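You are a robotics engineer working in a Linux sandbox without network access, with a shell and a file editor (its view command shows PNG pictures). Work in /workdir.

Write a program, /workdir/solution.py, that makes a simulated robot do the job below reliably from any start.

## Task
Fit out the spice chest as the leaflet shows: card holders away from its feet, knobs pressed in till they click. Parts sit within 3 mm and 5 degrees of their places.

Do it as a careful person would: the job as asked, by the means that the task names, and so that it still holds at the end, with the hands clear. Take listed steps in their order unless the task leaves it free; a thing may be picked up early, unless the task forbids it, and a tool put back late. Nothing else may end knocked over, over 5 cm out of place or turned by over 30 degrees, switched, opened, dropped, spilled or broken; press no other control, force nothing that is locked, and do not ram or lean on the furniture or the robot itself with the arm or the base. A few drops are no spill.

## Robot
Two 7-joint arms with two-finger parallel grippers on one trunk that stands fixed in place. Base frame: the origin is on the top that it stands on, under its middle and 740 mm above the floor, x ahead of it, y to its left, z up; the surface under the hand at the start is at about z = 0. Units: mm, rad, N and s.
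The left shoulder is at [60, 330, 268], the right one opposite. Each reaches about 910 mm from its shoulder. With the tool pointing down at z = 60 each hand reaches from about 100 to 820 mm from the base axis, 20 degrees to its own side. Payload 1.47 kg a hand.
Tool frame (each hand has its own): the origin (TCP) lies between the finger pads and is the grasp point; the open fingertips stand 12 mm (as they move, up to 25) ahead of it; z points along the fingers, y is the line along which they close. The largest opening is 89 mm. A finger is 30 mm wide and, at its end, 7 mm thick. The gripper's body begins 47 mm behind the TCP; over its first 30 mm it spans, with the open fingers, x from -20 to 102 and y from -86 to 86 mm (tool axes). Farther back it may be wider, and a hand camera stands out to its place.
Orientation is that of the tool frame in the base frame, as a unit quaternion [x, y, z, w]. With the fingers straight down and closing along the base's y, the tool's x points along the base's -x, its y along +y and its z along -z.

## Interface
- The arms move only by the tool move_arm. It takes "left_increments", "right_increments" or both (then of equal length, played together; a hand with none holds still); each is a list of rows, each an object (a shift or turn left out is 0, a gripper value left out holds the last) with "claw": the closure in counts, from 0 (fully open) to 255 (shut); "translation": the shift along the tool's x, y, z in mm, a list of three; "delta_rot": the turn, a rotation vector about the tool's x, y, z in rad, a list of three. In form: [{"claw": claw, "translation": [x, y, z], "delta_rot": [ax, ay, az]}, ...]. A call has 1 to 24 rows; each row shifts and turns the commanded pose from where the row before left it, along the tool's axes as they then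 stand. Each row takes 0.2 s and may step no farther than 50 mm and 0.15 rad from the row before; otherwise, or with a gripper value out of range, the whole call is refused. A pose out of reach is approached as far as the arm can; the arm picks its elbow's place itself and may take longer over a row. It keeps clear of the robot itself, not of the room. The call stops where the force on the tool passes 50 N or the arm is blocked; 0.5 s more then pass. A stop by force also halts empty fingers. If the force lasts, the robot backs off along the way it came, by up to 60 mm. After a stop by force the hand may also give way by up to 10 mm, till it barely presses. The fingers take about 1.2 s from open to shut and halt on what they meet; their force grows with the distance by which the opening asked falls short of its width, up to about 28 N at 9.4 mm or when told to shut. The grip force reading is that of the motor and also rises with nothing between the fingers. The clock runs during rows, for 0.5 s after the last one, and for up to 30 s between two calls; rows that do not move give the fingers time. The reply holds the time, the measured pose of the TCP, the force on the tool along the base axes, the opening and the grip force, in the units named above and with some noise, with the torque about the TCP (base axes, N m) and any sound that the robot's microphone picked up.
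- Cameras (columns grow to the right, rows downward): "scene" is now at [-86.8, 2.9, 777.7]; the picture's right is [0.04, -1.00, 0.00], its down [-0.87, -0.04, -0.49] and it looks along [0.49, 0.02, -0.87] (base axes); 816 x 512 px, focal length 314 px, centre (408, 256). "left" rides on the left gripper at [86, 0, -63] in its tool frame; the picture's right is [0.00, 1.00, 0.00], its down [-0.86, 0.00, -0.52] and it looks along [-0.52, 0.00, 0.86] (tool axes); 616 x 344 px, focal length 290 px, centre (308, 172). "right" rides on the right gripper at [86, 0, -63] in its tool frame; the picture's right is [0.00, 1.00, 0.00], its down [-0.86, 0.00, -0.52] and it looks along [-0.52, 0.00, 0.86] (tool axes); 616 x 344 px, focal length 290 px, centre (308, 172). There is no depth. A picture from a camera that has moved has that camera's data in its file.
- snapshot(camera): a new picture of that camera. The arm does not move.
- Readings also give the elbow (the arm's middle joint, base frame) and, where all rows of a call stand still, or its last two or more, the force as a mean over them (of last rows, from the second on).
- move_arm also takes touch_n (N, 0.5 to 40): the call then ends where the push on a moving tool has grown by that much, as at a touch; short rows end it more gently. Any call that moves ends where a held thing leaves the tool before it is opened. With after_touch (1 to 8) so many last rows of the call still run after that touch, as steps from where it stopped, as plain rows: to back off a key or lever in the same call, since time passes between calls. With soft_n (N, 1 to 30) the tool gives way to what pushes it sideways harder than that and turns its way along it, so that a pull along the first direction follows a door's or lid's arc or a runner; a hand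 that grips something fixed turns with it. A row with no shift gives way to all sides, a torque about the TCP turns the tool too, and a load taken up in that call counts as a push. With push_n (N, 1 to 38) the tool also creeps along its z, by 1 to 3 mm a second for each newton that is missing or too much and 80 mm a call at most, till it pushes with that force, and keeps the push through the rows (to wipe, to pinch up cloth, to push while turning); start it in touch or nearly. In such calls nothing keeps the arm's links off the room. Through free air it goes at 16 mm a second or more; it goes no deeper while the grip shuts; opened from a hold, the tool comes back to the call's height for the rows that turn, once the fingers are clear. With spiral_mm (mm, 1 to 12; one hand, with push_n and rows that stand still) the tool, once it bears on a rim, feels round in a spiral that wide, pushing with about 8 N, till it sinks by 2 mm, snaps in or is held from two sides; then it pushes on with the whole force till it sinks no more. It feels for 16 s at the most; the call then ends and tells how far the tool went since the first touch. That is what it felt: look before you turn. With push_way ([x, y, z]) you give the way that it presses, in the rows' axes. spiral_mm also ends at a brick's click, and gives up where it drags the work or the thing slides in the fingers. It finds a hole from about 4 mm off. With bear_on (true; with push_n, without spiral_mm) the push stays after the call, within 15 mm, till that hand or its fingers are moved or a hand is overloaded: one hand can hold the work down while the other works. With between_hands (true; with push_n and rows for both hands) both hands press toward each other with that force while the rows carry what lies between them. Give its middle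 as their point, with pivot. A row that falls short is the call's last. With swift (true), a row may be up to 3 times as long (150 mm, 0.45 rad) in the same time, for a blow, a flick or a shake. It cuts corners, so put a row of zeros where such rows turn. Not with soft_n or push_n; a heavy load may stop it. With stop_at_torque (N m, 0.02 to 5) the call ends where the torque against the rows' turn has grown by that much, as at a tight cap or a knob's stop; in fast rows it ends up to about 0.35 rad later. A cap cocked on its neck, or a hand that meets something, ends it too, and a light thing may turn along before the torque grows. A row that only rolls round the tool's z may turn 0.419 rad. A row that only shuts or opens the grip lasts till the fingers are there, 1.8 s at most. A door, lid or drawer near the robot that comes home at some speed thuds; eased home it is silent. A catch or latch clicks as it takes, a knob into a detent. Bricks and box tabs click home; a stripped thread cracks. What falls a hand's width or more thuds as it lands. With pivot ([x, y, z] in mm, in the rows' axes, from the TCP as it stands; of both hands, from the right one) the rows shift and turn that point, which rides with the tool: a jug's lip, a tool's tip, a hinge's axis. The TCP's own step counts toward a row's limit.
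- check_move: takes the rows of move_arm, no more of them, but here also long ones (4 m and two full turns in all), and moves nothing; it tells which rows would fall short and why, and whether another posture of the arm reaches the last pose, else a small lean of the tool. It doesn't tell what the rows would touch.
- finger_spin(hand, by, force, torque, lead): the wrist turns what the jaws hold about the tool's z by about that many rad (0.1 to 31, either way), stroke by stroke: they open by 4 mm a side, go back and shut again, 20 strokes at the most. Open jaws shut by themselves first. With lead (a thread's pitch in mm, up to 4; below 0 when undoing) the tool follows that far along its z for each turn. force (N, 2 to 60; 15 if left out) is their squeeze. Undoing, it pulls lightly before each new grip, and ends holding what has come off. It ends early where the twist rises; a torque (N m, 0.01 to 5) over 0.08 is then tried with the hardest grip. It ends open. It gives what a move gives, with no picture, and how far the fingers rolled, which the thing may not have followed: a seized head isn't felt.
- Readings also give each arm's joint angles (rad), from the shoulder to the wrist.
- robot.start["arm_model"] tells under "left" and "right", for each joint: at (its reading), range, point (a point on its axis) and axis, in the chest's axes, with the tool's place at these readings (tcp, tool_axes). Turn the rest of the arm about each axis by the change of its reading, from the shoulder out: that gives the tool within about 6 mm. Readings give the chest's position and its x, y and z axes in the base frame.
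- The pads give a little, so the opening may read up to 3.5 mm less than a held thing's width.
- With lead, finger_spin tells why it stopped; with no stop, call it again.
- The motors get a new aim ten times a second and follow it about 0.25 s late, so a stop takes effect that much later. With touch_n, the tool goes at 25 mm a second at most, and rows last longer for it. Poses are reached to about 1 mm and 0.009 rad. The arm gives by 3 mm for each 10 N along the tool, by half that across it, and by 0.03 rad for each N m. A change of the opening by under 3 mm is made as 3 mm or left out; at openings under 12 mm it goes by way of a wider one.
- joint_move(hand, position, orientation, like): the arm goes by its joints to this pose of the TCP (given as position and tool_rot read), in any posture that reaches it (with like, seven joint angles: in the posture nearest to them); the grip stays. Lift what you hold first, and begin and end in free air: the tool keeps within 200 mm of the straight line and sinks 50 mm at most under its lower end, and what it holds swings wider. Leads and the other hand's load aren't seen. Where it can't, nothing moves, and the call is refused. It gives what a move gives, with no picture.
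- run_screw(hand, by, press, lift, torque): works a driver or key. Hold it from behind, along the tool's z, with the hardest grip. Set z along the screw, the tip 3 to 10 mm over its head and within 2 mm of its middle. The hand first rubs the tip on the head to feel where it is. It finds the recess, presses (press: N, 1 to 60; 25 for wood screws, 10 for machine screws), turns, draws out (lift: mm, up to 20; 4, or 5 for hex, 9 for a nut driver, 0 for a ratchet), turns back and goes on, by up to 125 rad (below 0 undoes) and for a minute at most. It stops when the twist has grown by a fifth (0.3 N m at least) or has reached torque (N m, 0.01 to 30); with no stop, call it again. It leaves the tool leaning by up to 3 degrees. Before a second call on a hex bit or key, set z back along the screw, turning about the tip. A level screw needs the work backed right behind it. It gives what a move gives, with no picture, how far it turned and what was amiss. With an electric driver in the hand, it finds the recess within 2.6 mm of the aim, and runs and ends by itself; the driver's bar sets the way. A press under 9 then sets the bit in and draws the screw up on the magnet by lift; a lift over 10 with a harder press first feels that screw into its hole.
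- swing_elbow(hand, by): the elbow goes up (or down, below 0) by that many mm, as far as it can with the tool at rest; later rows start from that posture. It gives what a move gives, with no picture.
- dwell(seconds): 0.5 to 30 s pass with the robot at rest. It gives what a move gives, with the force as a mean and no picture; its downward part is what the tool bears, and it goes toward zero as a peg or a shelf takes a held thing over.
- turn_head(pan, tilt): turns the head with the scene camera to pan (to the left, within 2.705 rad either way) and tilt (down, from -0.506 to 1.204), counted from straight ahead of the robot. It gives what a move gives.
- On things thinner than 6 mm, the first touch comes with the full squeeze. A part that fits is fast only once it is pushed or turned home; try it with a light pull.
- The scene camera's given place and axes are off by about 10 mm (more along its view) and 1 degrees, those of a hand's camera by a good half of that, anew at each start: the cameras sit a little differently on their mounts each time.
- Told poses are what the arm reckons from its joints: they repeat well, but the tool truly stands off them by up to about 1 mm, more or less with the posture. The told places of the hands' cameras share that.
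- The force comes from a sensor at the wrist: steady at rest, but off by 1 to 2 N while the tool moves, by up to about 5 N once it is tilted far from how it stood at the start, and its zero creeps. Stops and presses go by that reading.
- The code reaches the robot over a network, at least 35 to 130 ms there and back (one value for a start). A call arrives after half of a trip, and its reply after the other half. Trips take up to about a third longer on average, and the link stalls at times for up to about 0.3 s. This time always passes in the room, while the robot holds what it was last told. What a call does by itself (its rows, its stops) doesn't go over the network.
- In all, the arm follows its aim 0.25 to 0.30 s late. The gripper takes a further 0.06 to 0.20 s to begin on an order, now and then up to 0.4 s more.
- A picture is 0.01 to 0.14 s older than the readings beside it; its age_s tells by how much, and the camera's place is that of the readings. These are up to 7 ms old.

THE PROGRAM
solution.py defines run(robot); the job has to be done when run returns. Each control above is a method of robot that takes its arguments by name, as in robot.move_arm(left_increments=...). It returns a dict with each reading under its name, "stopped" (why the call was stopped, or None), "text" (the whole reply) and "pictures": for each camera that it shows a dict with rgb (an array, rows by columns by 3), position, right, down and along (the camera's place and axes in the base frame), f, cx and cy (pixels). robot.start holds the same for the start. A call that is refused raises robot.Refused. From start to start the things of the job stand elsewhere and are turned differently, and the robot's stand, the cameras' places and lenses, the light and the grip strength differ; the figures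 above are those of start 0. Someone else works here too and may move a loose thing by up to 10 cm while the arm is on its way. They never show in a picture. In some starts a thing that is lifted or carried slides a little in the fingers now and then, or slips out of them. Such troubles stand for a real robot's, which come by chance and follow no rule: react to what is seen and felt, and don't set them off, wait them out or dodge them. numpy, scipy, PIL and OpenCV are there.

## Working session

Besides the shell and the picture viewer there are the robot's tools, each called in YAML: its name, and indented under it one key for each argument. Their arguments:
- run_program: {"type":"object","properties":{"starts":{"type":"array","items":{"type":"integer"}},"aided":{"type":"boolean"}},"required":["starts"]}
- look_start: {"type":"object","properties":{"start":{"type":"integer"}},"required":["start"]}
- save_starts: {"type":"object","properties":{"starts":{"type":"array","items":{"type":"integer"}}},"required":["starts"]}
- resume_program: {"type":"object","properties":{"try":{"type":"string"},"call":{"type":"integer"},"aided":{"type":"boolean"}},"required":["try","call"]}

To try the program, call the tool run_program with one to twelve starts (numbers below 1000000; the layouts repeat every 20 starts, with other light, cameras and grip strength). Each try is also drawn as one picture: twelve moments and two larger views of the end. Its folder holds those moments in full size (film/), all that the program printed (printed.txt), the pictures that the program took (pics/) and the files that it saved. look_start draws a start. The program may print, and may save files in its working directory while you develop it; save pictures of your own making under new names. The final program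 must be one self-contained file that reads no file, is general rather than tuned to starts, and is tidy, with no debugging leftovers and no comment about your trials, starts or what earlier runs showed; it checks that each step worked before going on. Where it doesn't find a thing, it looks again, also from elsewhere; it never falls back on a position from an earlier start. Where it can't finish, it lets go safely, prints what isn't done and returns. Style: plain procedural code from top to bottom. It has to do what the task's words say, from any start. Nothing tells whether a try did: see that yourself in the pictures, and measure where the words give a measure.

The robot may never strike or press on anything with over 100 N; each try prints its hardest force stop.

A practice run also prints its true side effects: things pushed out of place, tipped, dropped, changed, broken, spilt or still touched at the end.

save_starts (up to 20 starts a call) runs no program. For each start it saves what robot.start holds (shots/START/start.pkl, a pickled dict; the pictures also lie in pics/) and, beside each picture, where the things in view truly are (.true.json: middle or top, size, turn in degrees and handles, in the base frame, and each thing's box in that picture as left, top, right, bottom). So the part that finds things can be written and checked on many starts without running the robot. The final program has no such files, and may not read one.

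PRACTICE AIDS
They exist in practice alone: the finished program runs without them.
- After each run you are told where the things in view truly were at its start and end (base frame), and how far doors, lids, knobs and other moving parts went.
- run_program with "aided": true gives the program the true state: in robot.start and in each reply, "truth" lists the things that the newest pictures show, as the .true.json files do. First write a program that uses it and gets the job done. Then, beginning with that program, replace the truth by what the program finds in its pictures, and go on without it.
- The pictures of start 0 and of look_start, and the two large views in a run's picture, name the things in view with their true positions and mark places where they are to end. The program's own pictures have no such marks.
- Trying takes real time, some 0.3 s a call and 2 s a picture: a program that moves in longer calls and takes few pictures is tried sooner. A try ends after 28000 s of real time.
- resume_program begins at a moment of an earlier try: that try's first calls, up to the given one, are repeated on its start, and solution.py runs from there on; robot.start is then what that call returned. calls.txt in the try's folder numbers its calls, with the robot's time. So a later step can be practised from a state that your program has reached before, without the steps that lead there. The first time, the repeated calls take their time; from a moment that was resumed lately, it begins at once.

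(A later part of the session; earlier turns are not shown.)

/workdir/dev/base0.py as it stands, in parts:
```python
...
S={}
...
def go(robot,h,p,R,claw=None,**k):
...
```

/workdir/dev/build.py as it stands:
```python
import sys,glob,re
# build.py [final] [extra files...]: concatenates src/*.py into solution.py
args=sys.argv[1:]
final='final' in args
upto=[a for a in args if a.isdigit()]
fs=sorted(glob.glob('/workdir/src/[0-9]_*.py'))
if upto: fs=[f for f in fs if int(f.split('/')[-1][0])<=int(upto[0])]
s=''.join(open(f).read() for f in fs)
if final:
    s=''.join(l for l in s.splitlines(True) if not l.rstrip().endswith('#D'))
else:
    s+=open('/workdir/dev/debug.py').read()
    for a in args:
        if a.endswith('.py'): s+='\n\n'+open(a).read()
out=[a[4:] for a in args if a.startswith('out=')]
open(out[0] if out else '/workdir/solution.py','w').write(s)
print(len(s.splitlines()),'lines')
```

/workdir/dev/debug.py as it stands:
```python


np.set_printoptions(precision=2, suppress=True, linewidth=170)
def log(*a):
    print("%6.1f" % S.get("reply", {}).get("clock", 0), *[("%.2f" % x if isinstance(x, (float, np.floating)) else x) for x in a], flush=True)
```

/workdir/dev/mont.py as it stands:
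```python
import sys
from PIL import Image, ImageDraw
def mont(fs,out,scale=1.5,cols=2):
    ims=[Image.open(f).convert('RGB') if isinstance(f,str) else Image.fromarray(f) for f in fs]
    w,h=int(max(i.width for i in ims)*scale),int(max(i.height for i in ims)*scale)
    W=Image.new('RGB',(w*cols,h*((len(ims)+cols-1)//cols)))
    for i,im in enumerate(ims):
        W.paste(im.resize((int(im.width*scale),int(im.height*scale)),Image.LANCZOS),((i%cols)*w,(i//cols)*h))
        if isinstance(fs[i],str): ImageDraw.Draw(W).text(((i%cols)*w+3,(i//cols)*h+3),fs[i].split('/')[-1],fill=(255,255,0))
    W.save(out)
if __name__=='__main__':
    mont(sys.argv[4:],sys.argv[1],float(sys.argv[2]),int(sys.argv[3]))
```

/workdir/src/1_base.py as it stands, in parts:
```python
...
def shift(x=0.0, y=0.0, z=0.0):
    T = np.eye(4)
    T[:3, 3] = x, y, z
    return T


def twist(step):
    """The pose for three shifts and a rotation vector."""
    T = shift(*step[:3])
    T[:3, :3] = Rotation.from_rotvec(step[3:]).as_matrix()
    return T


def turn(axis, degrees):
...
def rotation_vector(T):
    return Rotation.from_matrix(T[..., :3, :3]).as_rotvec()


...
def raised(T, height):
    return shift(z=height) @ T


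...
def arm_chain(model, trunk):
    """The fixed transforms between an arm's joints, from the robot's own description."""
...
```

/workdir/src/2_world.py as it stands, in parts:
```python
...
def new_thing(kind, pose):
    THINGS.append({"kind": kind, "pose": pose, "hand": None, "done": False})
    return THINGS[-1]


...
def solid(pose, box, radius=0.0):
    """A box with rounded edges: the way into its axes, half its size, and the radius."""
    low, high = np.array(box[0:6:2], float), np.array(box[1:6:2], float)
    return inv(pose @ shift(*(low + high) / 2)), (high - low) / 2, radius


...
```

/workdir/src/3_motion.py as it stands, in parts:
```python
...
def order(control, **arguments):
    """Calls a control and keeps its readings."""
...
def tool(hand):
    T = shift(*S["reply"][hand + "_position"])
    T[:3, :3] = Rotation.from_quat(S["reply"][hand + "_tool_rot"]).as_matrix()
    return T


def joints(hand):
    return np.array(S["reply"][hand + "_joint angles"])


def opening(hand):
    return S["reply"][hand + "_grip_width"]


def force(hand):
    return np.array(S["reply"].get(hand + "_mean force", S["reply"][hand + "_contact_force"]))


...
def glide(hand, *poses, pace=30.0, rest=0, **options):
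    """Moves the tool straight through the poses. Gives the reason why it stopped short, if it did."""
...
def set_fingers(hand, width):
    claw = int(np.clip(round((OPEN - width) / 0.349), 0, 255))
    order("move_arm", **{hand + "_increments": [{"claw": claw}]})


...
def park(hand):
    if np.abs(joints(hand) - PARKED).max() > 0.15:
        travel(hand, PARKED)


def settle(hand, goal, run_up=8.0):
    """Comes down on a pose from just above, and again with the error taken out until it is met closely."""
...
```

```bash
cd /workdir && cat > dev/x0.py <<'E'
import json
LOG=[]
def snap(c):
    S['robot'].snapshot(camera=c)
    LOG.append({k:v for k,v in S['reply'].items() if k not in('pictures','text','truth','arm_model')}); LOG[-1]['cam']=c
    json.dump(LOG,open('snaps.json','w'))
C=shift(451,185)@turn('z',-135)@shift(0.7,-0.4)
def setup(robot):
    S.update(robot=robot,reply=robot.start,arms={h:arm_chain(robot.start['arm_model'][h],shift(0,0,268)) for h in HANDS})
    new_thing('chest',C); new_thing('rack',C@shift(-265,42)); new_thing('block',C@shift(275,157))
    new_thing('leaflet',C@shift(-39,195)@turn('x',62))
    S['room']=[solid(C,(-730,730,440,470,0,400))]
    new_thing('long divider',C@shift(-265,107,80)); new_thing('short divider',C@shift(-265,42,80)); new_thing('short divider',C@shift(-265,-23,80))
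    for k,x,y,a in (('deep',295,290,-136),('deep',195,184,-120),('deep',129,52,-106),('shallow',310,-199,-149),('shallow',294,68,0),('shallow',433,-13,65)):
        new_thing(k+' drawer',shift(x,y,74)@turn('z',a))
def rep(tag,h):
    r=S['reply']; T=inv(C)@tool(h)
    log(tag,T[:3,3],'F',force(h),'M',r[h+'_torque'],'w',opening(h),r[h+'_gripper_force'],(r['stopped'] or '')[:50])
    extra={k:v for k,v in r.items() if not k.startswith(('left_','right_','chest','head','clock','text','pictures','stopped','truth'))}
    if extra: log('    ',extra)
def take(h,t,g,w):
    T=t['pose']@g
    go(h,raised(T,60)); set_fingers(h,w); glide(h,T); set_fingers(h,0); rep('grip',h)
    t['hand']=h; t['held']=inv(g)
def spiral(h,n=15,mm=3):
    order('move_arm',**{h+'_increments':[{}]*2},push_n=n,spiral_mm=mm); rep('spiral',h); print(S['reply']['text'][:400])
E
cat > dev/x1.py <<'E'
def run(robot):
    setup(robot); park('right'); h='left'
    t=THINGS[4]; g=shift(0,0,5)@DOWN
    take(h,t,g,28); glide(h,raised(tool(h),60)); snap(h)
    G=C@shift(0,11,80)@g
    go(h,raised(G,110))
    for dx,dy,a in ((0,1.5,0),(1.5,0,0),(-1,-1,0),(0,0.5,0.5),(0,0,0)):
        settle(h,raised(C@shift(dx,11+dy,80)@turn('z',a)@g,77)); rep('hover',h)
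        if dy==1.5: snap(h)
        glide(h,raised(tool(h),-12),pace=3,touch_n=4); rep('touch',h)
        if S['reply']['stopped']: spiral(h)
        if dx or dy:
            glide(h,raised(tool(h),85+84-tool(h)[2,3]),soft_n=3); rep('out',h)
    glide(h,raised(tool(h),-70),pace=5,touch_n=10,soft_n=3); rep('home',h)
    set_fingers(h,14); t['hand']=None; glide(h,raised(tool(h),60)); snap(h)
    for t,x in ((THINGS[6],-30),(THINGS[5],30)):
        g=shift(-25,0,5)@turn('z',180)@DOWN
        take(h,t,g,28); glide(h,raised(tool(h),60)); snap(h)
        G=C@shift(x,3,80)@turn('z',90)@g
        go(h,raised(G,110)); settle(h,raised(G,77)); rep('hover',h); snap(h)
        glide(h,raised(tool(h),-12),pace=3,touch_n=4); rep('touch',h)
        if S['reply']['stopped']: spiral(h)
        glide(h,raised(tool(h),83-tool(h)[2,3]),pace=5,touch_n=10,soft_n=3); rep('home',h)
        set_fingers(h,14); t['hand']=None; glide(h,raised(tool(h),60)); snap(h)
E
python3 dev/build.py dev/x0.py dev/x1.py
```

```text
569 lines
```

run_program:
  starts: [0]

```text
start 0: the program ran to its end; ended at 133 s after 83 calls; force stops 0; side effects: none; picture: runs/011_start0/film.png
truly, at the start (base frame, mm): long divider middle [714.0, 297.0, 43.0], turned -135.0 degrees; short divider middle [622.0, 389.0, 43.0], turned -135.0 degrees; short divider middle [668.0, 343.0, 43.0], turned -135.0 degrees; deep drawer middle [295.0, 290.0, 37.0], turned -136.0 degrees; deep drawer middle [195.0, 184.0, 37.0], turned -120.0 degrees; deep drawer middle [129.0, 52.0, 37.0], turned -106.0 degrees; shallow drawer middle [310.0, -199.0, 37.0], turned -149.0 degrees; shallow drawer middle [294.0, 68.0, 37.0], turned 0.0 degrees; shallow drawer middle [433.0, -13.0, 37.0], turned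 65.0 degrees; turned knob middle [541.0, 90.0, 8.0], turned 148.0 degrees; turned knob middle [356.0, -253.0, 8.0], turned -22.0 degrees; turned knob middle [180.0, -125.0, 8.0], turned 42.0 degrees; turned knob middle [465.0, 59.0, 8.0], turned 165.0 degrees; turned knob middle [423.0, -172.0, 8.0], turned -123.0 degrees; turned knob middle [380.0, 33.0, 8.0], turned 55.0 degrees; spice chest middle [451.0, 185.0, 42.0], turned -135.0 degrees
truly, at the end (base frame, mm): long divider middle [448.0, 163.0, 57.0], turned -109.0 degrees; short divider middle [484.0, 214.0, 51.0], turned -52.0 degrees; short divider middle [440.0, 168.0, 97.0], turned -42.0 degrees; deep drawer middle [295.0, 290.0, 37.0], turned -136.0 degrees; deep drawer middle [195.0, 184.0, 37.0], turned -120.0 degrees; deep drawer middle [129.0, 52.0, 37.0], turned -106.0 degrees; shallow drawer middle [310.0, -199.0, 37.0], turned -149.0 degrees; shallow drawer middle [294.0, 68.0, 37.0], turned 0.0 degrees; shallow drawer middle [433.0, -13.0, 37.0], turned 65.0 degrees; turned knob middle [541.0, 90.0, 8.0], turned 148.0 degrees; turned knob middle [356.0, -253.0, 8.0], turned -22.0 degrees; turned knob middle [180.0, -125.0, 8.0], turned 42.0 degrees; turned knob middle [465.0, 59.0, 8.0], turned 165.0 degrees; turned knob middle [423.0, -172.0, 8.0], turned -123.0 degrees; turned knob middle [380.0, 33.0, 8.0], turned 55.0 degrees; spice chest middle [451.0, 184.0, 42.0], turned -135.0 degrees
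(left hand): the force on the tool changed by as much as was asked; the commanded pose now l
  97.8 home [-29.62 -20.88  99.7 ] F [ 0.5 -0.4 -0.1] M [-0.04, 0.05, 0.0] w 6.00 27.30 stopped in row 13 (left hand): the force on the to
  97.8      {"left joints allow a turn about the tool's z of": [5.585, -0.349]}
 108.4 grip [-290.05   42.12   84.8 ] F [ 0.17  0.05 -0.02] M [-0.04, -0.01, -0.02] w 6.00 27.60 
 108.4      {"left joints allow a turn about the tool's z of": [4.189, -2.618]}
 113.0    posture off [ 0.05 -0.   -0.05  0.   -0.01  0.    0.01] [-0.04 -0.12  0.39  2.13  0.11  0.97  2.38]
 115.3    settle [0.35 3.27 5.5 ] [ -5.23  -2.16 -10.27]
 116.8    settle [ 1.95 -3.03 -2.5 ] [-3.83 -9.24  0.49]
 118.4    settle [-1.15 -0.33 -1.2 ] [7.07 1.4  4.95]
 120.0    settle [-0.65  0.07 -1.1 ] [1.21 8.16 4.95]
 120.0 hover [ 30.41 -22.51 160.9 ] F [0.3 0.4 0.8] M [-0.02, -0.06, 0.03] w 6.00 26.50 
 120.0      {"left joints allow a turn about the tool's z of": [5.76, -1.047]}
 121.4    stop: stopped in row 3 (left hand): the force on the tool changed by as much as was asked; the commanded pose now li
 121.4 touch [ 29.92 -22.3  160.3 ] F [0.8 0.2 0.7] M [-0.05, -0.09, 0.04] w 6.00 27.20 stopped in row 3 (left hand): the force on the too
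 121.4      {"left joints allow a turn about the tool's z of": [5.76, -1.047]}
 129.1    stop: stopped in row 2 (left hand): it sank and bears again, or is held from two sides; the commanded pose is now th
 129.1 spiral [ 23.41 -28.1  125.5 ] F [-1.28  2.6   8.39] M [-0.04, 0.02, -0.01] w 6.00 27.00 stopped in row 2 (left hand): it sank and bears ag
 129.1      {"left joints allow a turn about the tool's z of": [5.934, -1.047], 'the left tool went since the first touch': [0.5, 8.9, -33.7]}
clock: 129.1
left_position: [413.8, 188.1, 125.5]
left_tool_rot: [0.354, 0.932, -0.01, 0.073]
left_contact_force: [-0.2, 0.6, 1.7]
left_mean force: [-1.28, 2.6, 8.39]
left_torque: [-0.04, 0.02, -0.01]
left_grip_width: 6.0
left_gripper_force: 27.0
left_joint angles: [-0.108, -0.251, 0.499, 2.641, 0.246, 0.592, 2.609]
left_elbow: [34.0, 301.9, 562.9]
right_position: [230.9, -329.8, 440.4]
right_tool
 130.1    stop: stopped in row 3 (left hand): the force on the tool changed by as much as was asked; the commanded pose now li
 130.1 home [ 22.92 -28.03 125.3 ] F [-0.4  1.   1.1] M [-0.04, 0.05, -0.02] w 6.00 26.80 stopped in row 3 (left hand): the force on the too
 130.1      {"left joints allow a turn about the tool's z of": [5.934, -1.047]}
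```

```bash
cd /workdir && grep -v -e "joints allow" -e "^left_" -e "^right_" -e "^clock" runs/011_start0/printed.txt | cut -c1-170 | head -90; ls runs/011_start0/pics/*.png
```

```text
  15.2 grip [-265.09  107.67   85.3 ] F [ 0.18 -0.06 -0.06] M [-0.01, 0.01, -0.01] w 6.00 27.00 
  20.5    posture off [-0.13  0.    0.12 -0.    0.01  0.01 -0.01] [ 0.37 -0.11 -0.    2.26 -0.    0.99 -1.99]
  21.7    settle [-0.06 -0.05 -0.4 ] [ 5.54  2.3  -0.49]
  23.3    settle [ 0.34 -0.05 -0.1 ] [-2.16 -5.23 -0.49]
  24.8    settle [ 0.34 -0.35  0.7 ] [-0.45  6.31 -0.49]
  26.2    settle [-0.26 -0.15 -0.3 ] [-2.16 -5.23 -0.49]
  26.2 hover [  0.29  12.42 161.7 ] F [ 0.2 -0.1 -0.3] M [0.02, 0.03, -0.01] w 6.00 27.40 
  27.7    stop: stopped in row 4 (left hand): the force on the tool changed by as much as was asked; the commanded pose now li
  27.7 touch [ -0.06  13.06 159.4 ] F [0.3 0.  0.2] M [0.01, 0.01, -0.02] w 6.00 26.50 stopped in row 4 (left hand): the force on the too
  35.8    stop: stopped in row 2 (left hand): it sank and bears again, or is held from two sides; the commanded pose is now th
  35.8 spiral [ -3.39  13.13 127.1 ] F [0.78 1.58 6.98] M [-0.04, 0.11, -0.04] w 6.00 27.20 stopped in row 2 (left hand): it sank and bears ag
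  36.8 out [ -3.25  13.27 169.  ] F [ 0.1  0.2 -0.9] M [-0.01, 0.02, -0.01] w 6.00 27.40 
  38.2    settle [ 0.36 -0.15 -0.4 ] [ 0.77 -1.85 -0.49]
  39.9    settle [ 0.26 -0.05  0.1 ] [ 0.77 -1.85 -0.49]
  41.3    settle [ 0.36 -0.25  0.3 ] [-3.38  2.93 -0.49]
  42.7    settle [-0.24 -0.05 -0.1 ] [ 0.77 -1.85 -0.49]
  42.7 hover [  1.7   10.87 161.9 ] F [ 0.4  0.1 -0.6] M [0.0, 0.07, -0.01] w 6.00 27.10 
  44.4 touch [  1.85  10.87 149.9 ] F [ 0.4  0.1 -0.7] M [-0.02, 0.06, -0.01] w 6.00 27.20 
  45.2 out [  1.35  10.51 169.4 ] F [ 0.2  0.1 -0.8] M [-0.01, 0.04, -0.01] w 6.00 27.10 
  46.4    settle [-0.3   0.28 -0.9 ] [ 0.77 -1.85 -0.49]
  48.1    settle [ 0.5  -0.22  0.7 ] [-1.53  3.69 -0.49]
  49.5    settle [-0.2   0.18 -0.3 ] [-1.53  3.69 -0.49]
  51.2    settle [-0.2  -0.22  0.5 ] [ 3.38 -2.93 -0.49]
  51.2 hover [ -0.7   10.02 162.5 ] F [ 0.4  0.1 -0.6] M [-0.01, 0.05, -0.01] w 6.00 27.00 
  52.8 touch [ -0.84  10.16 150.5 ] F [ 0.2  0.1 -0.5] M [-0.02, 0.02, -0.01] w 6.00 27.40 
  53.6 out [ -0.7   10.02 168.7 ] F [ 0.2  0.2 -0.5] M [-0.02, 0.03, -0.01] w 6.00 27.20 
  54.9    settle [ 0.35  0.04 -0.3 ] [ 1.55 -3.69  8.23]
  56.5    settle [-0.55 -0.06  0.4 ] [-3.39  2.92 -0.69]
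  57.9    settle [0.15 0.04 0.3 ] [ 1.55 -3.69 -0.69]
  59.4    settle [ 0.15 -0.06 -0.1 ] [-1.55  3.69 -0.69]
  59.4 hover [ -0.06  11.64 161.9 ] F [ 0.2  0.2 -0.7] M [-0.04, 0.03, -0.01] w 6.00 27.20 
  61.0 touch [ -0.21  11.93 149.6 ] F [ 0.2  0.1 -0.5] M [-0.02, 0.03, -0.01] w 6.00 27.00 
  61.8 out [  0.08  11.22 168.9 ] F [ 0.3  0.  -0.4] M [0.01, 0.04, -0.01] w 6.00 27.30 
  63.0    settle [-0.1  -0.41 -0.1 ] [ 3.38 -2.93 -0.49]
  64.5    settle [0.6  0.09 0.2 ] [-3.38  2.93 -0.49]
  65.9    settle [-0.3   0.19  0.1 ] [ 1.53 -3.69 -0.49]
  67.4    settle [ 0.3  -0.51  0.3 ] [-3.38  2.93 -0.49]
  67.4 hover [  0.15  11.57 162.3 ] F [ 0.2  0.1 -0.3] M [-0.02, 0.02, -0.01] w 6.00 27.00 
  69.0 touch [  0.29  11.29 149.9 ] F [ 0.1 -0.1 -0.4] M [0.01, 0.01, -0.01] w 6.00 26.70 
  70.9    stop: stopped in row 7 (left hand): the force on the tool changed by as much as was asked; the commanded pose now li
  70.9 home [ -1.76  12.49 131.1 ] F [0.1 0.  0.2] M [-0.03, 0.05, -0.01] w 6.00 27.30 stopped in row 7 (left hand): the force on the too
  81.6 grip [-289.55  -23.01   84.9 ] F [ 0.39 -0.08  0.15] M [-0.03, -0.02, -0.03] w 6.00 27.70 
  88.5    settle [ 2.52 -1.96  6.3 ] [  4.2  -21.22   0.49]
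  89.7    settle [ 0.02 -0.06 -0.2 ] [-6.31  0.45 -1.36]
  91.4    settle [-0.28  0.64 -0.7 ] [ 2.61  1.08 -1.36]
  93.0    settle [-0.38 -0.26 -0.9 ] [-0.32  4.46 -1.36]
  93.0 hover [-29.55 -22.09 161.1 ] F [-0.2 -1.   6.4] M [-0.33, -0.2, -0.07] w 6.00 27.10 
  94.8 touch [-29.34 -21.59 149.2 ] F [ 0.  -1.7  6.6] M [-0.39, -0.21, -0.1] w 6.00 27.30 
  97.8    stop: stopped in row 13 (left hand): the force on the tool changed by as much as was asked; the commanded pose now l
  97.8 home [-29.62 -20.88  99.7 ] F [ 0.5 -0.4 -0.1] M [-0.04, 0.05, 0.0] w 6.00 27.30 stopped in row 13 (left hand): the force on the to
 108.4 grip [-290.05   42.12   84.8 ] F [ 0.17  0.05 -0.02] M [-0.04, -0.01, -0.02] w 6.00 27.60 
 113.0    posture off [ 0.05 -0.   -0.05  0.   -0.01  0.    0.01] [-0.04 -0.12  0.39  2.13  0.11  0.97  2.38]
 115.3    settle [0.35 3.27 5.5 ] [ -5.23  -2.16 -10.27]
 116.8    settle [ 1.95 -3.03 -2.5 ] [-3.83 -9.24  0.49]
 118.4    settle [-1.15 -0.33 -1.2 ] [7.07 1.4  4.95]
 120.0    settle [-0.65  0.07 -1.1 ] [1.21 8.16 4.95]
 120.0 hover [ 30.41 -22.51 160.9 ] F [0.3 0.4 0.8] M [-0.02, -0.06, 0.03] w 6.00 26.50 
 121.4    stop: stopped in row 3 (left hand): the force on the tool changed by as much as was asked; the commanded pose now li
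 121.4 touch [ 29.92 -22.3  160.3 ] F [0.8 0.2 0.7] M [-0.05, -0.09, 0.04] w 6.00 27.20 stopped in row 3 (left hand): the force on the too
 129.1    stop: stopped in row 2 (left hand): it sank and bears again, or is held from two sides; the commanded pose is now th
 129.1 spiral [ 23.41 -28.1  125.5 ] F [-1.28  2.6   8.39] M [-0.04, 0.02, -0.01] w 6.00 27.00 stopped in row 2 (left hand): it sank and bears ag
 130.1    stop: stopped in row 3 (left hand): the force on the tool changed by as much as was asked; the commanded pose now li
 130.1 home [ 22.92 -28.03 125.3 ] F [-0.4  1.   1.1] M [-0.04, 0.05, -0.02] w 6.00 26.80 stopped in row 3 (left hand): the force on the too
runs/011_start0/pics/000_left.png
runs/011_start0/pics/000_right.png
runs/011_start0/pics/000_scene.png
runs/011_start0/pics/010_left.png
runs/011_start0/pics/019_left.png
runs/011_start0/pics/056_left.png
runs/011_start0/pics/064_left.png
runs/011_start0/pics/072_left.png
runs/011_start0/pics/079_left.png
runs/011_start0/pics/087_left.png
runs/011_start0/pics/096_left.png
runs/011_start0/pics/103_left.png
```

```bash
cd /workdir && python3 dev/mont.py pics/a.png 1 3 runs/011_start0/pics/{010,019,056,064,072,079,087,096,103}_left.png; sed -n 12,30p runs/011_start0/calls.txt | cut -c1-200
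```

```text
12 23.3 s move_arm
13 24.8 s move_arm
14 26.2 s move_arm
15 26.3 s snapshot
16 27.7 s move_arm
17 35.8 s move_arm
18 36.8 s move_arm
19 38.2 s move_arm
20 39.9 s move_arm
21 41.3 s move_arm
22 42.7 s move_arm
23 44.4 s move_arm
24 45.2 s move_arm
25 46.4 s move_arm
26 48.1 s move_arm
27 49.5 s move_arm
28 51.2 s move_arm
29 52.8 s move_arm
30 53.6 s move_arm
```

View /workdir/pics/a.png

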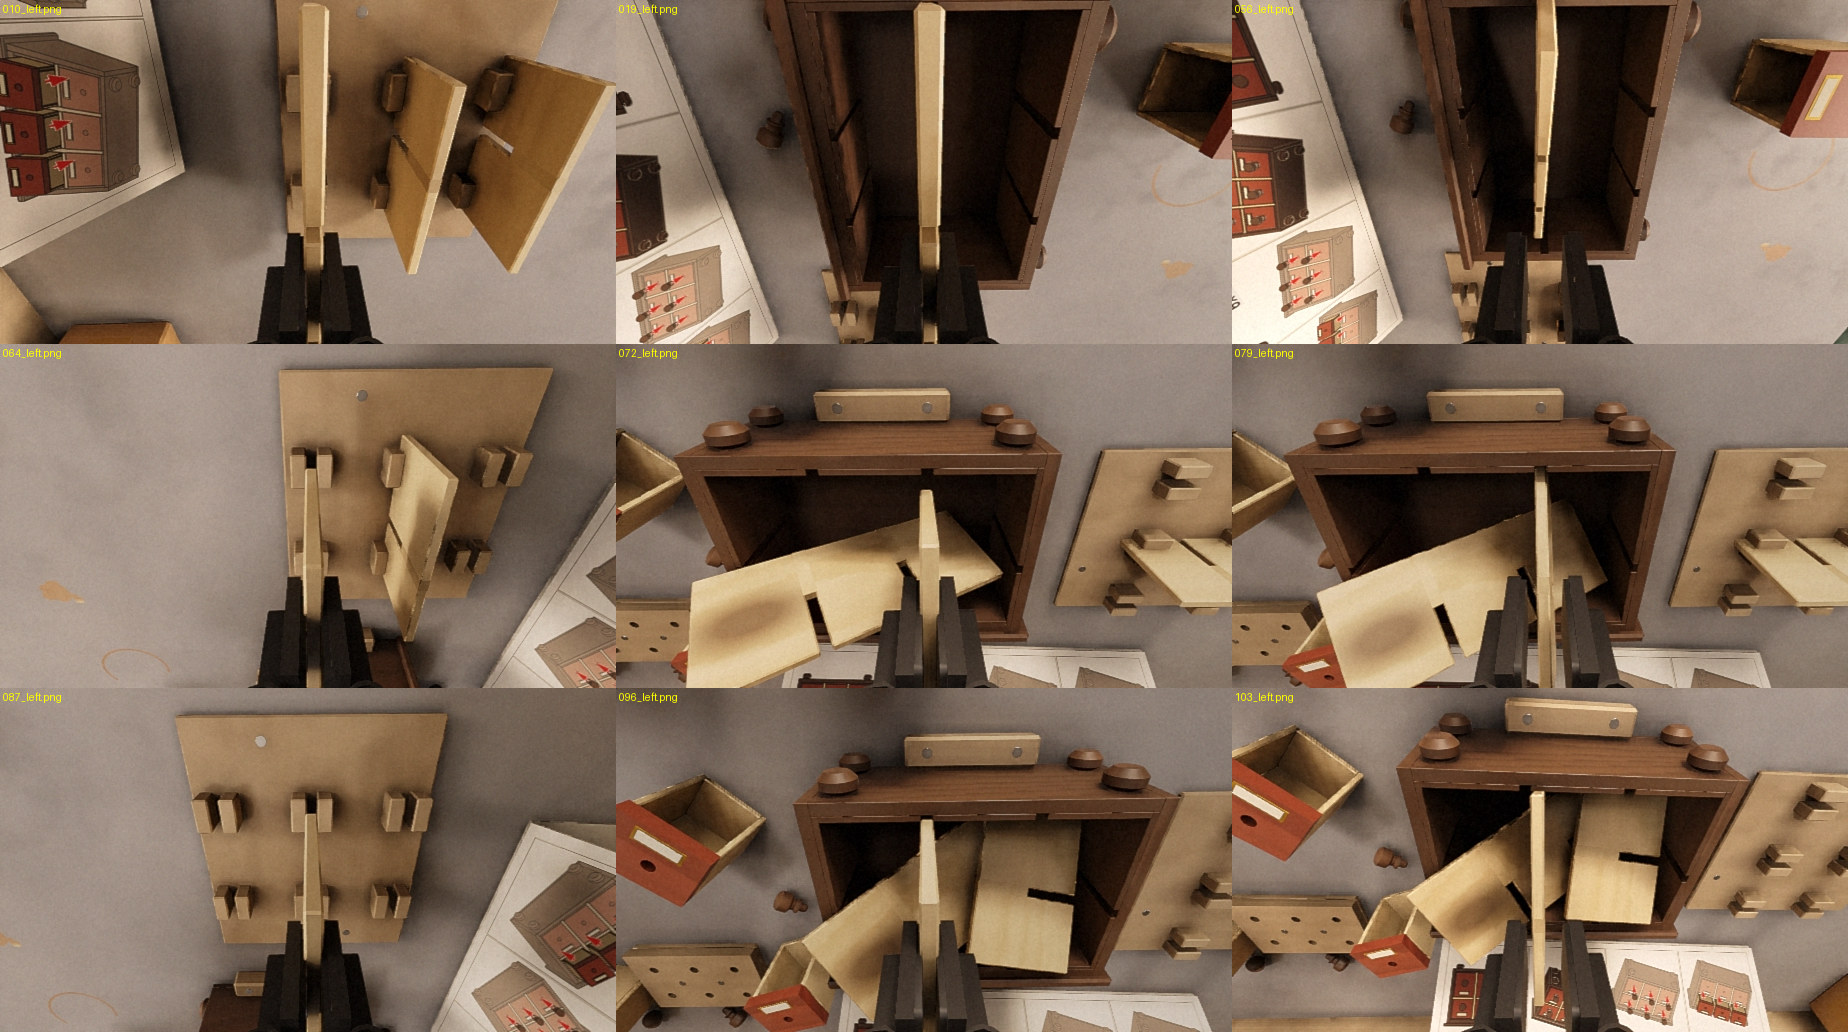

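```bash
cd /workdir && cat > dev/x1.py <<'E'
def run(robot):
    setup(robot); park('right'); h='left'
    G=C@shift(0,11,190)@DOWN
    def show(tag,G=G):
        T=tool(h); log(tag,(inv(C)@T-inv(C)@G)[:3,3],rotation_vector(inv(G)@T)*1000,np.round((joints(h)-q0)*1000).astype(int))
    def rows(*r,**k):
        order('move_arm',left_increments=[{'translation':list(map(float,x[:3])),'delta_rot':list(map(float,x[3:] if len(x)>3 else (0,0,0)))} for x in r],**k)
    go(h,G); q0=joints(h); show('jm')
    rows((0,0,0),(0,0,0)); show('rest')
    for i in range(3):
        rows((0,0,-4),(0,0,-4),(0,0,4),(0,0,4)); show('cycle')
    rows((0,0,0),(0,0,0)); show('rest')
    for i in range(3):
        rows((0,0,-10),(0,0,-10),(0,0,10),(0,0,10)); show('cycle20')
    rows((0,0,0),(0,0,0)); show('rest')
    for i in range(6):
        rows((0,0.2,-4),(0,0,-4),(0,0,4),(0,0,4)); show('y+0.2')
    for i in range(6):
        rows((0,-0.2,-4),(0,0,-4),(0,0,4),(0,0,4)); show('y-0.2')
    for i in range(6):
        rows((0,0,-4,0.001,0,0),(0,0,-4),(0,0,4),(0,0,4)); show('rx+1')
    for i in range(6):
        rows((0,0,-4,-0.001,0,0),(0,0,-4),(0,0,4),(0,0,4)); show('rx-1')
    for i in range(6):
        rows((0,0.3,0)); show('y+0.3 only')
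    for i in range(6):
        rows((0,-0.3,0)); show('y-0.3 only')
    for i in range(8):
        rows((0,0,2)); show('z+2',raised(G,-2*i-2))
    for i in range(4):
        rows((0,0,1.5),(0,0,1.5),touch_n=2); show('z+3 touch',raised(G,-16-3*i-3))
    for i in range(4):
        T=G@shift(0,0.3*i)
        order('joint_move',hand=h,position=T[:3,3].tolist(),orientation=Rotation.from_matrix(T[:3,:3]).as_quat().tolist(),like=joints(h).tolist()); show('jm y+0.3')
E
python3 dev/build.py dev/x0.py dev/x1.py
```

```text
579 lines
```

run_program:
  starts: [0]

```text
start 0: the program ran to its end; ended at 81 s after 64 calls; force stops 0; side effects: none; picture: runs/012_start0/film.png
truly, at the start (base frame, mm): long divider middle [714.0, 297.0, 43.0], turned -135.0 degrees; short divider middle [622.0, 389.0, 43.0], turned -135.0 degrees; short divider middle [668.0, 343.0, 43.0], turned -135.0 degrees; deep drawer middle [295.0, 290.0, 37.0], turned -136.0 degrees; deep drawer middle [195.0, 184.0, 37.0], turned -120.0 degrees; deep drawer middle [129.0, 52.0, 37.0], turned -106.0 degrees; shallow drawer middle [310.0, -199.0, 37.0], turned -149.0 degrees; shallow drawer middle [294.0, 68.0, 37.0], turned 0.0 degrees; shallow drawer middle [433.0, -13.0, 37.0], turned 65.0 degrees; turned knob middle [541.0, 90.0, 8.0], turned 148.0 degrees; turned knob middle [356.0, -253.0, 8.0], turned -22.0 degrees; turned knob middle [180.0, -125.0, 8.0], turned 42.0 degrees; turned knob middle [465.0, 59.0, 8.0], turned 165.0 degrees; turned knob middle [423.0, -172.0, 8.0], turned -123.0 degrees; turned knob middle [380.0, 33.0, 8.0], turned 55.0 degrees; spice chest middle [451.0, 185.0, 42.0], turned -135.0 degrees
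truly, at the end (base frame, mm): long divider middle [714.0, 297.0, 43.0], turned -135.0 degrees; short divider middle [622.0, 389.0, 43.0], turned -135.0 degrees; short divider middle [668.0, 343.0, 43.0], turned -135.0 degrees; deep drawer middle [295.0, 290.0, 37.0], turned -136.0 degrees; deep drawer middle [195.0, 184.0, 37.0], turned -120.0 degrees; deep drawer middle [129.0, 52.0, 37.0], turned -106.0 degrees; shallow drawer middle [310.0, -199.0, 37.0], turned -149.0 degrees; shallow drawer middle [294.0, 68.0, 37.0], turned 0.0 degrees; shallow drawer middle [433.0, -13.0, 37.0], turned 65.0 degrees; turned knob middle [541.0, 90.0, 8.0], turned 148.0 degrees; turned knob middle [356.0, -253.0, 8.0], turned -22.0 degrees; turned knob middle [180.0, -125.0, 8.0], turned 42.0 degrees; turned knob middle [465.0, 59.0, 8.0], turned 165.0 degrees; turned knob middle [423.0, -172.0, 8.0], turned -123.0 degrees; turned knob middle [380.0, 33.0, 8.0], turned 55.0 degrees; spice chest middle [451.0, 185.0, 42.0], turned -135.0 degrees
0]
  55.5 rx-1 [ 0.01 -0.13 -0.6 ] [-0.77  1.85 -3.11] [-8  0  9  0  0 -1  0]
  56.9 rx-1 [-0.28  0.01 -0.1 ] [-0.77  1.85 -3.11] [-8  0  9  0  0  0  0]
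  57.7 y+0.3 only [-0.21 -0.06  0.4 ] [-0.77  1.85 -3.11] [-8 -1  9  0  0  0  0]
  58.5 y+0.3 only [-0.21 -0.06  0.4 ] [-0.77  1.85 -3.11] [-8  0  9  0  0  0  0]
  59.4 y+0.3 only [ 0.57 -0.7   0.3 ] [-0.77  1.85 -3.11] [-8 -3  9  3  2  0  0]
  60.2 y+0.3 only [-0.21 -1.62  0.4 ] [-0.77  1.85 -3.11] [-10  -5   7   5   2   0  -1]
  61.0 y+0.3 only [-0.13 -1.55  0.4 ] [-0.77  1.85 -3.11] [-10  -5   7   5   0   0  -1]
  61.9 y+0.3 only [-0.13 -1.55  0.4 ] [-0.77  1.85 -3.11] [-10  -5   7   3   0   0  -1]
  62.7 y-0.3 only [-0.13 -1.55  0.4 ] [-0.77  1.85 -3.11] [-10  -5   7   3   2   0  -1]
  63.5 y-0.3 only [-0.13 -1.55  0.4 ] [-0.77  1.85 -3.11] [-10  -5   7   3   0   0  -1]
  64.4 y-0.3 only [-0.13 -1.55  0.4 ] [-0.77  1.85 -3.11] [-10  -5   7   3   2   0  -1]
  65.2 y-0.3 only [ 0.43 -0.56  0.2 ] [-0.77  1.85 -3.11] [-8 -3  9  3  2  0  0]
  66.0 y-0.3 only [-0.35 -0.06  0.1 ] [-0.77  1.85 -3.11] [-8  0  9  0  0  0  0]
  66.8 y-0.3 only [-0.35 -0.06  0.3 ] [-0.77  1.85 -3.11] [-8  0  9  0  0  0  0]
  67.7 z+2 [-0.21  0.08  0.1 ] [-0.77  1.85 -3.11] [-8  4  9  3  0 -7  0]
  68.5 z+2 [-0.21 -0.06  0.1 ] [-0.77  1.85 -3.11] [ -8   5   9   7   0 -12   0]
  69.3 z+2 [-0.35 -0.21  0.1 ] [-0.77  1.85 -3.11] [ -8   9   9  10   0 -19   0]
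  70.2 z+2 [-0.13  0.01 -0.1 ] [-0.77  1.85 -3.11] [-10  11   9  14   0 -24   0]
  71.0 z+2 [-0.21 -0.06 -0.5 ] [-0.77  1.85 -3.11] [-10  14   9  17   0 -31   0]
  71.9 z+2 [-0.21 -0.06 -0.2 ] [-0.77  1.85 -3.11] [-10  16   9  21   0 -36   0]
  72.7 z+2 [-0.42 -0.13 -0.5 ] [-0.77  1.85 -3.11] [-10  19   9  22   0 -43   0]
  73.5 z+2 [-0.28 -0.28  0.4 ] [-0.77  1.85 -3.11] [-10  21   9  24   0 -47   0]
  74.5 z+3 touch [-0.13 -0.13  0.2 ] [-0.77  1.85 -3.11] [-10  26   9  29   0 -55   0]
  75.6 z+3 touch [-0.35 -0.06 -0.6 ] [-0.77  1.85 -3.11] [-10  32   9  35   0 -66   0]
  76.6 z+3 touch [-0.56  0.29  0.4 ] [-0.77  1.85 -3.11] [-10  35   9  38   0 -73   0]
  77.7 z+3 touch [-0.42  0.01 -0.3 ] [-0.77  1.85 -3.11] [-10  40   9  43   0 -83   0]
  78.6 jm y+0.3 [-0.13  0.01  0.5 ] [ 0.    0.   -3.11] [-10  -1  11   0   2  -1   0]
  79.5 jm y+0.3 [-0.13  0.15  0.1 ] [-0.77  1.85 -3.11] [-10   0  11   0   2   0   0]
  80.3 jm y+0.3 [-0.06  0.08  0.1 ] [-0.77  1.85 -3.11] [-10   0  11   0   2   0   0]
  81.1 jm y+0.3 [-0.28 -1.41  0.4 ] [-0.77  1.85 -3.11] [-12  -5   9   5   2  -1  -1]
```

```bash
cd /workdir && head -42 runs/012_start0/printed.txt | cut -c1-170
```

```text
  10.7 jm [-0.06 -0.06  0.1 ] [-0.77  1.85 -0.49] [0 0 0 0 0 0 0]
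  11.7 rest [-0.13 -0.13 -0.1 ] [-0.77  1.85 -3.11] [ 0  0  0  0  0 -1  0]
  13.2 cycle [-0.21 -0.06 -0.2 ] [-0.77  1.85 -3.11] [0 0 0 0 0 0 0]
  14.6 cycle [-0.35  0.08  0.2 ] [-0.77  1.85 -3.11] [-1  0  0  0  0  0  0]
  16.1 cycle [-0.35 -0.21 -0.1 ] [-0.77  1.85 -3.11] [-1  0  0  0  0 -1  0]
  17.1 rest [-0.21 -0.35  0.  ] [-0.77  1.85 -3.11] [-1 -1  0  1  0 -1  0]
  18.5 cycle20 [ 0.08 -0.21 -0.2 ] [-0.77  1.85 -3.11] [-1  0  2  0  0  0  0]
  20.0 cycle20 [-0.21 -0.06 -0.5 ] [-0.77  1.85 -3.11] [-1  0  2  0  0 -1  0]
  21.4 cycle20 [-0.56  0.15  0.  ] [-0.77  1.85 -3.11] [-3  2  2 -2  0  0  0]
  22.4 rest [-0.49 -0.06  0.6 ] [-0.77  1.85 -3.11] [-3  0  2 -2  0  0  0]
  23.9 y+0.2 [ 0.22 -0.49  0.1 ] [-0.77  1.85 -3.11] [-3 -1  4  1  0  0  0]
  25.3 y+0.2 [-0.13 -0.42  0.1 ] [-0.77  1.85 -3.11] [-3 -1  4  1  0  0  0]
  26.7 y+0.2 [ 0.01 -0.56 -0.2 ] [-0.77  1.85 -3.11] [-3 -1  4  3  0 -1  0]
  28.2 y+0.2 [-0.28 -0.28 -0.1 ] [-0.77  1.85 -3.11] [-5 -1  4  1  0 -1  0]
  29.6 y+0.2 [-0.13 -0.56 -0.3 ] [-0.77  1.85 -3.11] [-5 -1  4  1  0 -1  0]
  31.1 y+0.2 [-0.13 -0.7   0.4 ] [-0.77  1.85 -3.11] [-5 -3  4  1  0  0  0]
  32.5 y-0.2 [-0.21 -0.63  0.2 ] [-0.77  1.85 -3.11] [-5 -3  4  1  0  0  0]
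  34.0 y-0.2 [-0.28 -1.12  0.  ] [-0.77  1.85 -3.11] [-5 -3  4  3  0  0 -1]
  35.4 y-0.2 [ 0.15 -0.42 -0.1 ] [-0.77  1.85 -3.11] [-5 -1  5  1  0  0  0]
  36.8 y-0.2 [ 0.29 -0.56 -0.2 ] [-0.77  1.85 -3.11] [-5 -1  5  3  0 -1  0]
  38.2 y-0.2 [-0.06 -0.49 -0.3 ] [-0.77  1.85 -3.11] [-7 -1  5  1  0 -1  0]
  39.7 y-0.2 [ 0.08  0.22 -0.1 ] [-0.77  1.85 -3.11] [-5  0  5  0  0 -1  0]
  41.1 rx+1 [0.15 0.01 0.1 ] [-0.77  1.85 -3.11] [-7  0  5  0  0  0  0]
  42.5 rx+1 [-0.21  0.08 -0.5 ] [-0.77  1.85 -3.11] [-7  0  5  0  0 -1  0]
  44.0 rx+1 [-0.13 -0.13 -0.7 ] [-0.77  1.85 -3.11] [-7  0  7  1  0 -1  0]
  45.4 rx+1 [-0.56  0.01 -0.2 ] [-0.77  1.85 -3.11] [-7  0  7  0  0  0 -1]
  46.8 rx+1 [ 0.15  0.43 -0.1 ] [-0.77  1.85 -3.11] [-7  0  7 -2  0  0  0]
  48.2 rx+1 [ 0.29  0.01 -0.4 ] [-0.77  1.85 -3.11] [-7  0  7  0  0 -1  0]
  49.7 rx-1 [-0.06  0.22 -0.2 ] [-0.77  1.85 -3.11] [-8  0  7  0  0  0  0]
  51.2 rx-1 [-0.06  0.08 -0.6 ] [-0.77  1.85 -3.11] [-8  0  7  0  0 -1  0]
  52.6 rx-1 [-0.13  0.15  0.  ] [-0.77  1.85 -3.11] [-8  0  9  0  0  0  0]
  54.0 rx-1 [-0.13  0.15 -0.1 ] [-0.77  1.85 -3.11] [-8  0  9  0  0  0  0]
  55.5 rx-1 [ 0.01 -0.13 -0.6 ] [-0.77  1.85 -3.11] [-8  0  9  0  0 -1  0]
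  56.9 rx-1 [-0.28  0.01 -0.1 ] [-0.77  1.85 -3.11] [-8  0  9  0  0  0  0]
  57.7 y+0.3 only [-0.21 -0.06  0.4 ] [-0.77  1.85 -3.11] [-8 -1  9  0  0  0  0]
  58.5 y+0.3 only [-0.21 -0.06  0.4 ] [-0.77  1.85 -3.11] [-8  0  9  0  0  0  0]
  59.4 y+0.3 only [ 0.57 -0.7   0.3 ] [-0.77  1.85 -3.11] [-8 -3  9  3  2  0  0]
  60.2 y+0.3 only [-0.21 -1.62  0.4 ] [-0.77  1.85 -3.11] [-10  -5   7   5   2   0  -1]
  61.0 y+0.3 only [-0.13 -1.55  0.4 ] [-0.77  1.85 -3.11] [-10  -5   7   5   0   0  -1]
  61.9 y+0.3 only [-0.13 -1.55  0.4 ] [-0.77  1.85 -3.11] [-10  -5   7   3   0   0  -1]
  62.7 y-0.3 only [-0.13 -1.55  0.4 ] [-0.77  1.85 -3.11] [-10  -5   7   3   2   0  -1]
  63.5 y-0.3 only [-0.13 -1.55  0.4 ] [-0.77  1.85 -3.11] [-10  -5   7   3   0   0  -1]
```

```bash
cd /workdir && cat > dev/x1.py <<'E'
def run(robot):
    setup(robot); park('right'); h='left'
    G=shift(450,180,190)@turn('z',200.2)@DOWN
    def show(tag,G=G):
        T=tool(h); log(tag,(T-G)[:3,3],rotation_vector(T@inv(G))*1000,'cmd',(A[0]-G)[:3,3],rotation_vector(A[0]@inv(G))*1000)
    A=[G]
    def to(*Ts,**k):
        r=[]
        for T in Ts:
            d=inv(A[0])@T; A[0]=T; r.append({'translation':d[:3,3].tolist(),'delta_rot':rotation_vector(d).tolist()})
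        order('move_arm',left_increments=r,**k)
    def P(x=0,y=0,z=0,a=0,b=0,c=0):
        T=twist(np.r_[0,0,0,a,b,c])@G; T[:3,3]=G[:3,3]+[x,y,z]; return T
    go(h,G); show('jm')
    for i in range(1,11): to(P(x=.25*i),P(x=.25*i)); show('x')
    for i in range(1,9): to(P(x=.25*i,z=10),P(x=.25*i,z=5),P(x=.25*i),P(x=.25*i)); show('x updown')
    for i in range(1,9): to(P(x=.25*i+5,y=5,z=5),P(x=.25*i),P(x=.25*i)); show('x away')
    for i in range(1,11): to(P(c=.002*i),P(c=.002*i)); show('rz')
    for i in range(1,9): to(P(c=.002*i+0.05),P(c=.002*i),P(c=.002*i)); show('rz away')
    for i in range(1,9): to(P(a=.002*i+0.05),P(a=.002*i),P(a=.002*i)); show('rx away')
    for i in range(1,7):
        T=P(x=.25*i,c=.002*i); A[0]=T
        order('joint_move',hand=h,position=T[:3,3].tolist(),orientation=Rotation.from_matrix(T[:3,:3]).as_quat().tolist(),like=joints(h).tolist()); show('jm')
E
python3 dev/build.py dev/x0.py dev/x1.py
```

```text
568 lines
```

run_program:
  starts: [0]

```text
start 0: the program ran to its end; ended at 78 s after 61 calls; force stops 0; side effects: none; picture: runs/013_start0/film.png
truly, at the start (base frame, mm): long divider middle [714.0, 297.0, 43.0], turned -135.0 degrees; short divider middle [622.0, 389.0, 43.0], turned -135.0 degrees; short divider middle [668.0, 343.0, 43.0], turned -135.0 degrees; deep drawer middle [295.0, 290.0, 37.0], turned -136.0 degrees; deep drawer middle [195.0, 184.0, 37.0], turned -120.0 degrees; deep drawer middle [129.0, 52.0, 37.0], turned -106.0 degrees; shallow drawer middle [310.0, -199.0, 37.0], turned -149.0 degrees; shallow drawer middle [294.0, 68.0, 37.0], turned 0.0 degrees; shallow drawer middle [433.0, -13.0, 37.0], turned 65.0 degrees; turned knob middle [541.0, 90.0, 8.0], turned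 148.0 degrees; turned knob middle [356.0, -253.0, 8.0], turned -22.0 degrees; turned knob middle [180.0, -125.0, 8.0], turned 42.0 degrees; turned knob middle [465.0, 59.0, 8.0], turned 165.0 degrees; turned knob middle [423.0, -172.0, 8.0], turned -123.0 degrees; turned knob middle [380.0, 33.0, 8.0], turned 55.0 degrees; spice chest middle [451.0, 185.0, 42.0], turned -135.0 degrees
truly, at the end (base frame, mm): long divider middle [714.0, 297.0, 43.0], turned -135.0 degrees; short divider middle [622.0, 389.0, 43.0], turned -135.0 degrees; short divider middle [668.0, 343.0, 43.0], turned -135.0 degrees; deep drawer middle [295.0, 290.0, 37.0], turned -136.0 degrees; deep drawer middle [195.0, 184.0, 37.0], turned -120.0 degrees; deep drawer middle [129.0, 52.0, 37.0], turned -106.0 degrees; shallow drawer middle [310.0, -199.0, 37.0], turned -149.0 degrees; shallow drawer middle [294.0, 68.0, 37.0], turned 0.0 degrees; shallow drawer middle [433.0, -13.0, 37.0], turned 65.0 degrees; turned knob middle [541.0, 90.0, 8.0], turned 148.0 degrees; turned knob middle [356.0, -253.0, 8.0], turned -22.0 degrees; turned knob middle [180.0, -125.0, 8.0], turned 42.0 degrees; turned knob middle [465.0, 59.0, 8.0], turned 165.0 degrees; turned knob middle [423.0, -172.0, 8.0], turned -123.0 degrees; turned knob middle [380.0, 33.0, 8.0], turned 55.0 degrees; spice chest middle [451.0, 185.0, 42.0], turned -135.0 degrees
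.]
  43.9 rz [ 0.3 -0.2 -0.1] [-3.59 -2.67  1.42] cmd [0. 0. 0.] [0. 0. 2.]
  44.9 rz [ 0.3 -0.1 -0.2] [-3.94 -0.7   1.42] cmd [0. 0. 0.] [0. 0. 4.]
  45.9 rz [ 0.3 -0.1 -0.2] [-3.94 -0.7   1.42] cmd [0. 0. 0.] [0. 0. 6.]
  47.0 rz [ 0.3 -0.1 -0.2] [-3.94 -0.7   1.42] cmd [0. 0. 0.] [-0.  0.  8.]
  48.0 rz [ 0.3 -0.1 -0.2] [-3.94 -0.7  11.26] cmd [0. 0. 0.] [-0.  0. 10.]
  49.0 rz [ 0.3 -0.1 -0.2] [-3.94 -0.7  11.26] cmd [0. 0. 0.] [ 0.  0. 12.]
  50.1 rz [ 0.3 -0.1 -0.2] [-3.94 -0.7  11.26] cmd [0. 0. 0.] [-0.  0. 14.]
  51.1 rz [ 0.3 -0.1 -0.2] [-3.94 -0.7  11.26] cmd [0. 0. 0.] [ 0.  0. 16.]
  52.1 rz [ 0.3 -0.1 -0.3] [-3.94 -0.7  19.49] cmd [0. 0. 0.] [-0. -0. 18.]
  53.1 rz [ 0.3 -0.1 -0.3] [-3.94 -0.7  19.49] cmd [0. 0. 0.] [ 0.  0. 20.]
  54.4 rz away [ 0.3 -0.1 -0.3] [-3.59 -2.67 -0.9 ] cmd [0. 0. 0.] [0. 0. 2.]
  55.6 rz away [ 0.4 -0.1 -0.4] [-3.59 -2.67  7.33] cmd [0. 0. 0.] [0. 0. 4.]
  56.9 rz away [ 0.4 -0.1 -0.4] [-1.62 -2.32  5.36] cmd [0. 0. 0.] [0. 0. 6.]
  58.1 rz away [ 0.2 -0.1  0.4] [-1.62 -2.32  5.36] cmd [0. 0. 0.] [-0.  0.  8.]
  59.3 rz away [ 0.  -0.1 -0.4] [-3.59 -2.67 11.26] cmd [0. 0. 0.] [-0.  0. 10.]
  60.6 rz away [ 0.  -0.1 -0.4] [-1.62 -2.32 17.53] cmd [0. 0. 0.] [ 0.  0. 12.]
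  61.8 rz away [ 0.1 -0.1 -0.4] [-1.62 -2.32 19.49] cmd [0. 0. 0.] [-0.  0. 14.]
  63.0 rz away [ 0.1 -0.1 -0.5] [-1.62 -2.32 19.49] cmd [0. 0. 0.] [ 0.  0. 16.]
  64.3 rx away [ 0.4 -0.6 -0.2] [ 6.26 -0.92 -2.86] cmd [0. 0. 0.] [ 2.  0. -0.]
  65.5 rx away [0.3 0.  0.7] [ 2.32 -1.62 -0.9 ] cmd [0. 0. 0.] [4. 0. 0.]
  66.7 rx away [ 0.4 -0.7  0.5] [ 6.61 -2.88 -0.9 ] cmd [0. 0. 0.] [ 6.  0. -0.]
  68.0 rx away [ 0.3 -0.6  0.3] [12.52 -1.83  1.42] cmd [0. 0. 0.] [ 8.  0. -0.]
  69.2 rx away [0.5 0.3 0.5] [ 8.58 -2.54  3.39] cmd [0. 0. 0.] [10.  0. -0.]
  70.4 rx away [ 0.3 -0.1  0.2] [12.52 -1.83  1.42] cmd [0. 0. 0.] [12.  0. -0.]
  71.7 rx away [ 0.  -0.3  0. ] [18.78 -2.75  1.42] cmd [0. 0. 0.] [14.  0. -0.]
  72.9 rx away [ 0.3 -0.4  0.3] [17.16 -5.07  1.42] cmd [0. 0. 0.] [16.  0. -0.]
  73.8 jm [0.4 0.  0.3] [-0.7   3.94  1.42] cmd [0.25 0.   0.  ] [0. 0. 2.]
  74.6 jm [ 0.4 -0.2  0.3] [-0.7   3.94  1.42] cmd [0.5 0.  0. ] [0. 0. 4.]
  75.4 jm [ 0.4 -0.2  0.4] [-0.7   3.94  1.42] cmd [0.75 0.   0.  ] [0. 0. 6.]
  76.2 jm [ 0.4 -0.2  0.3] [-0.7   3.94  1.42] cmd [1. 0. 0.] [-0.  0.  8.]
  77.1 jm [ 1.6 -0.1  0.3] [-0.7   3.94 11.62] cmd [1.25 0.   0.  ] [-0.  0. 10.]
  77.9 jm [ 1.5 -0.2  0.3] [-0.7   3.94 11.26] cmd [1.5 0.  0. ] [ 0.  0. 12.]
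```

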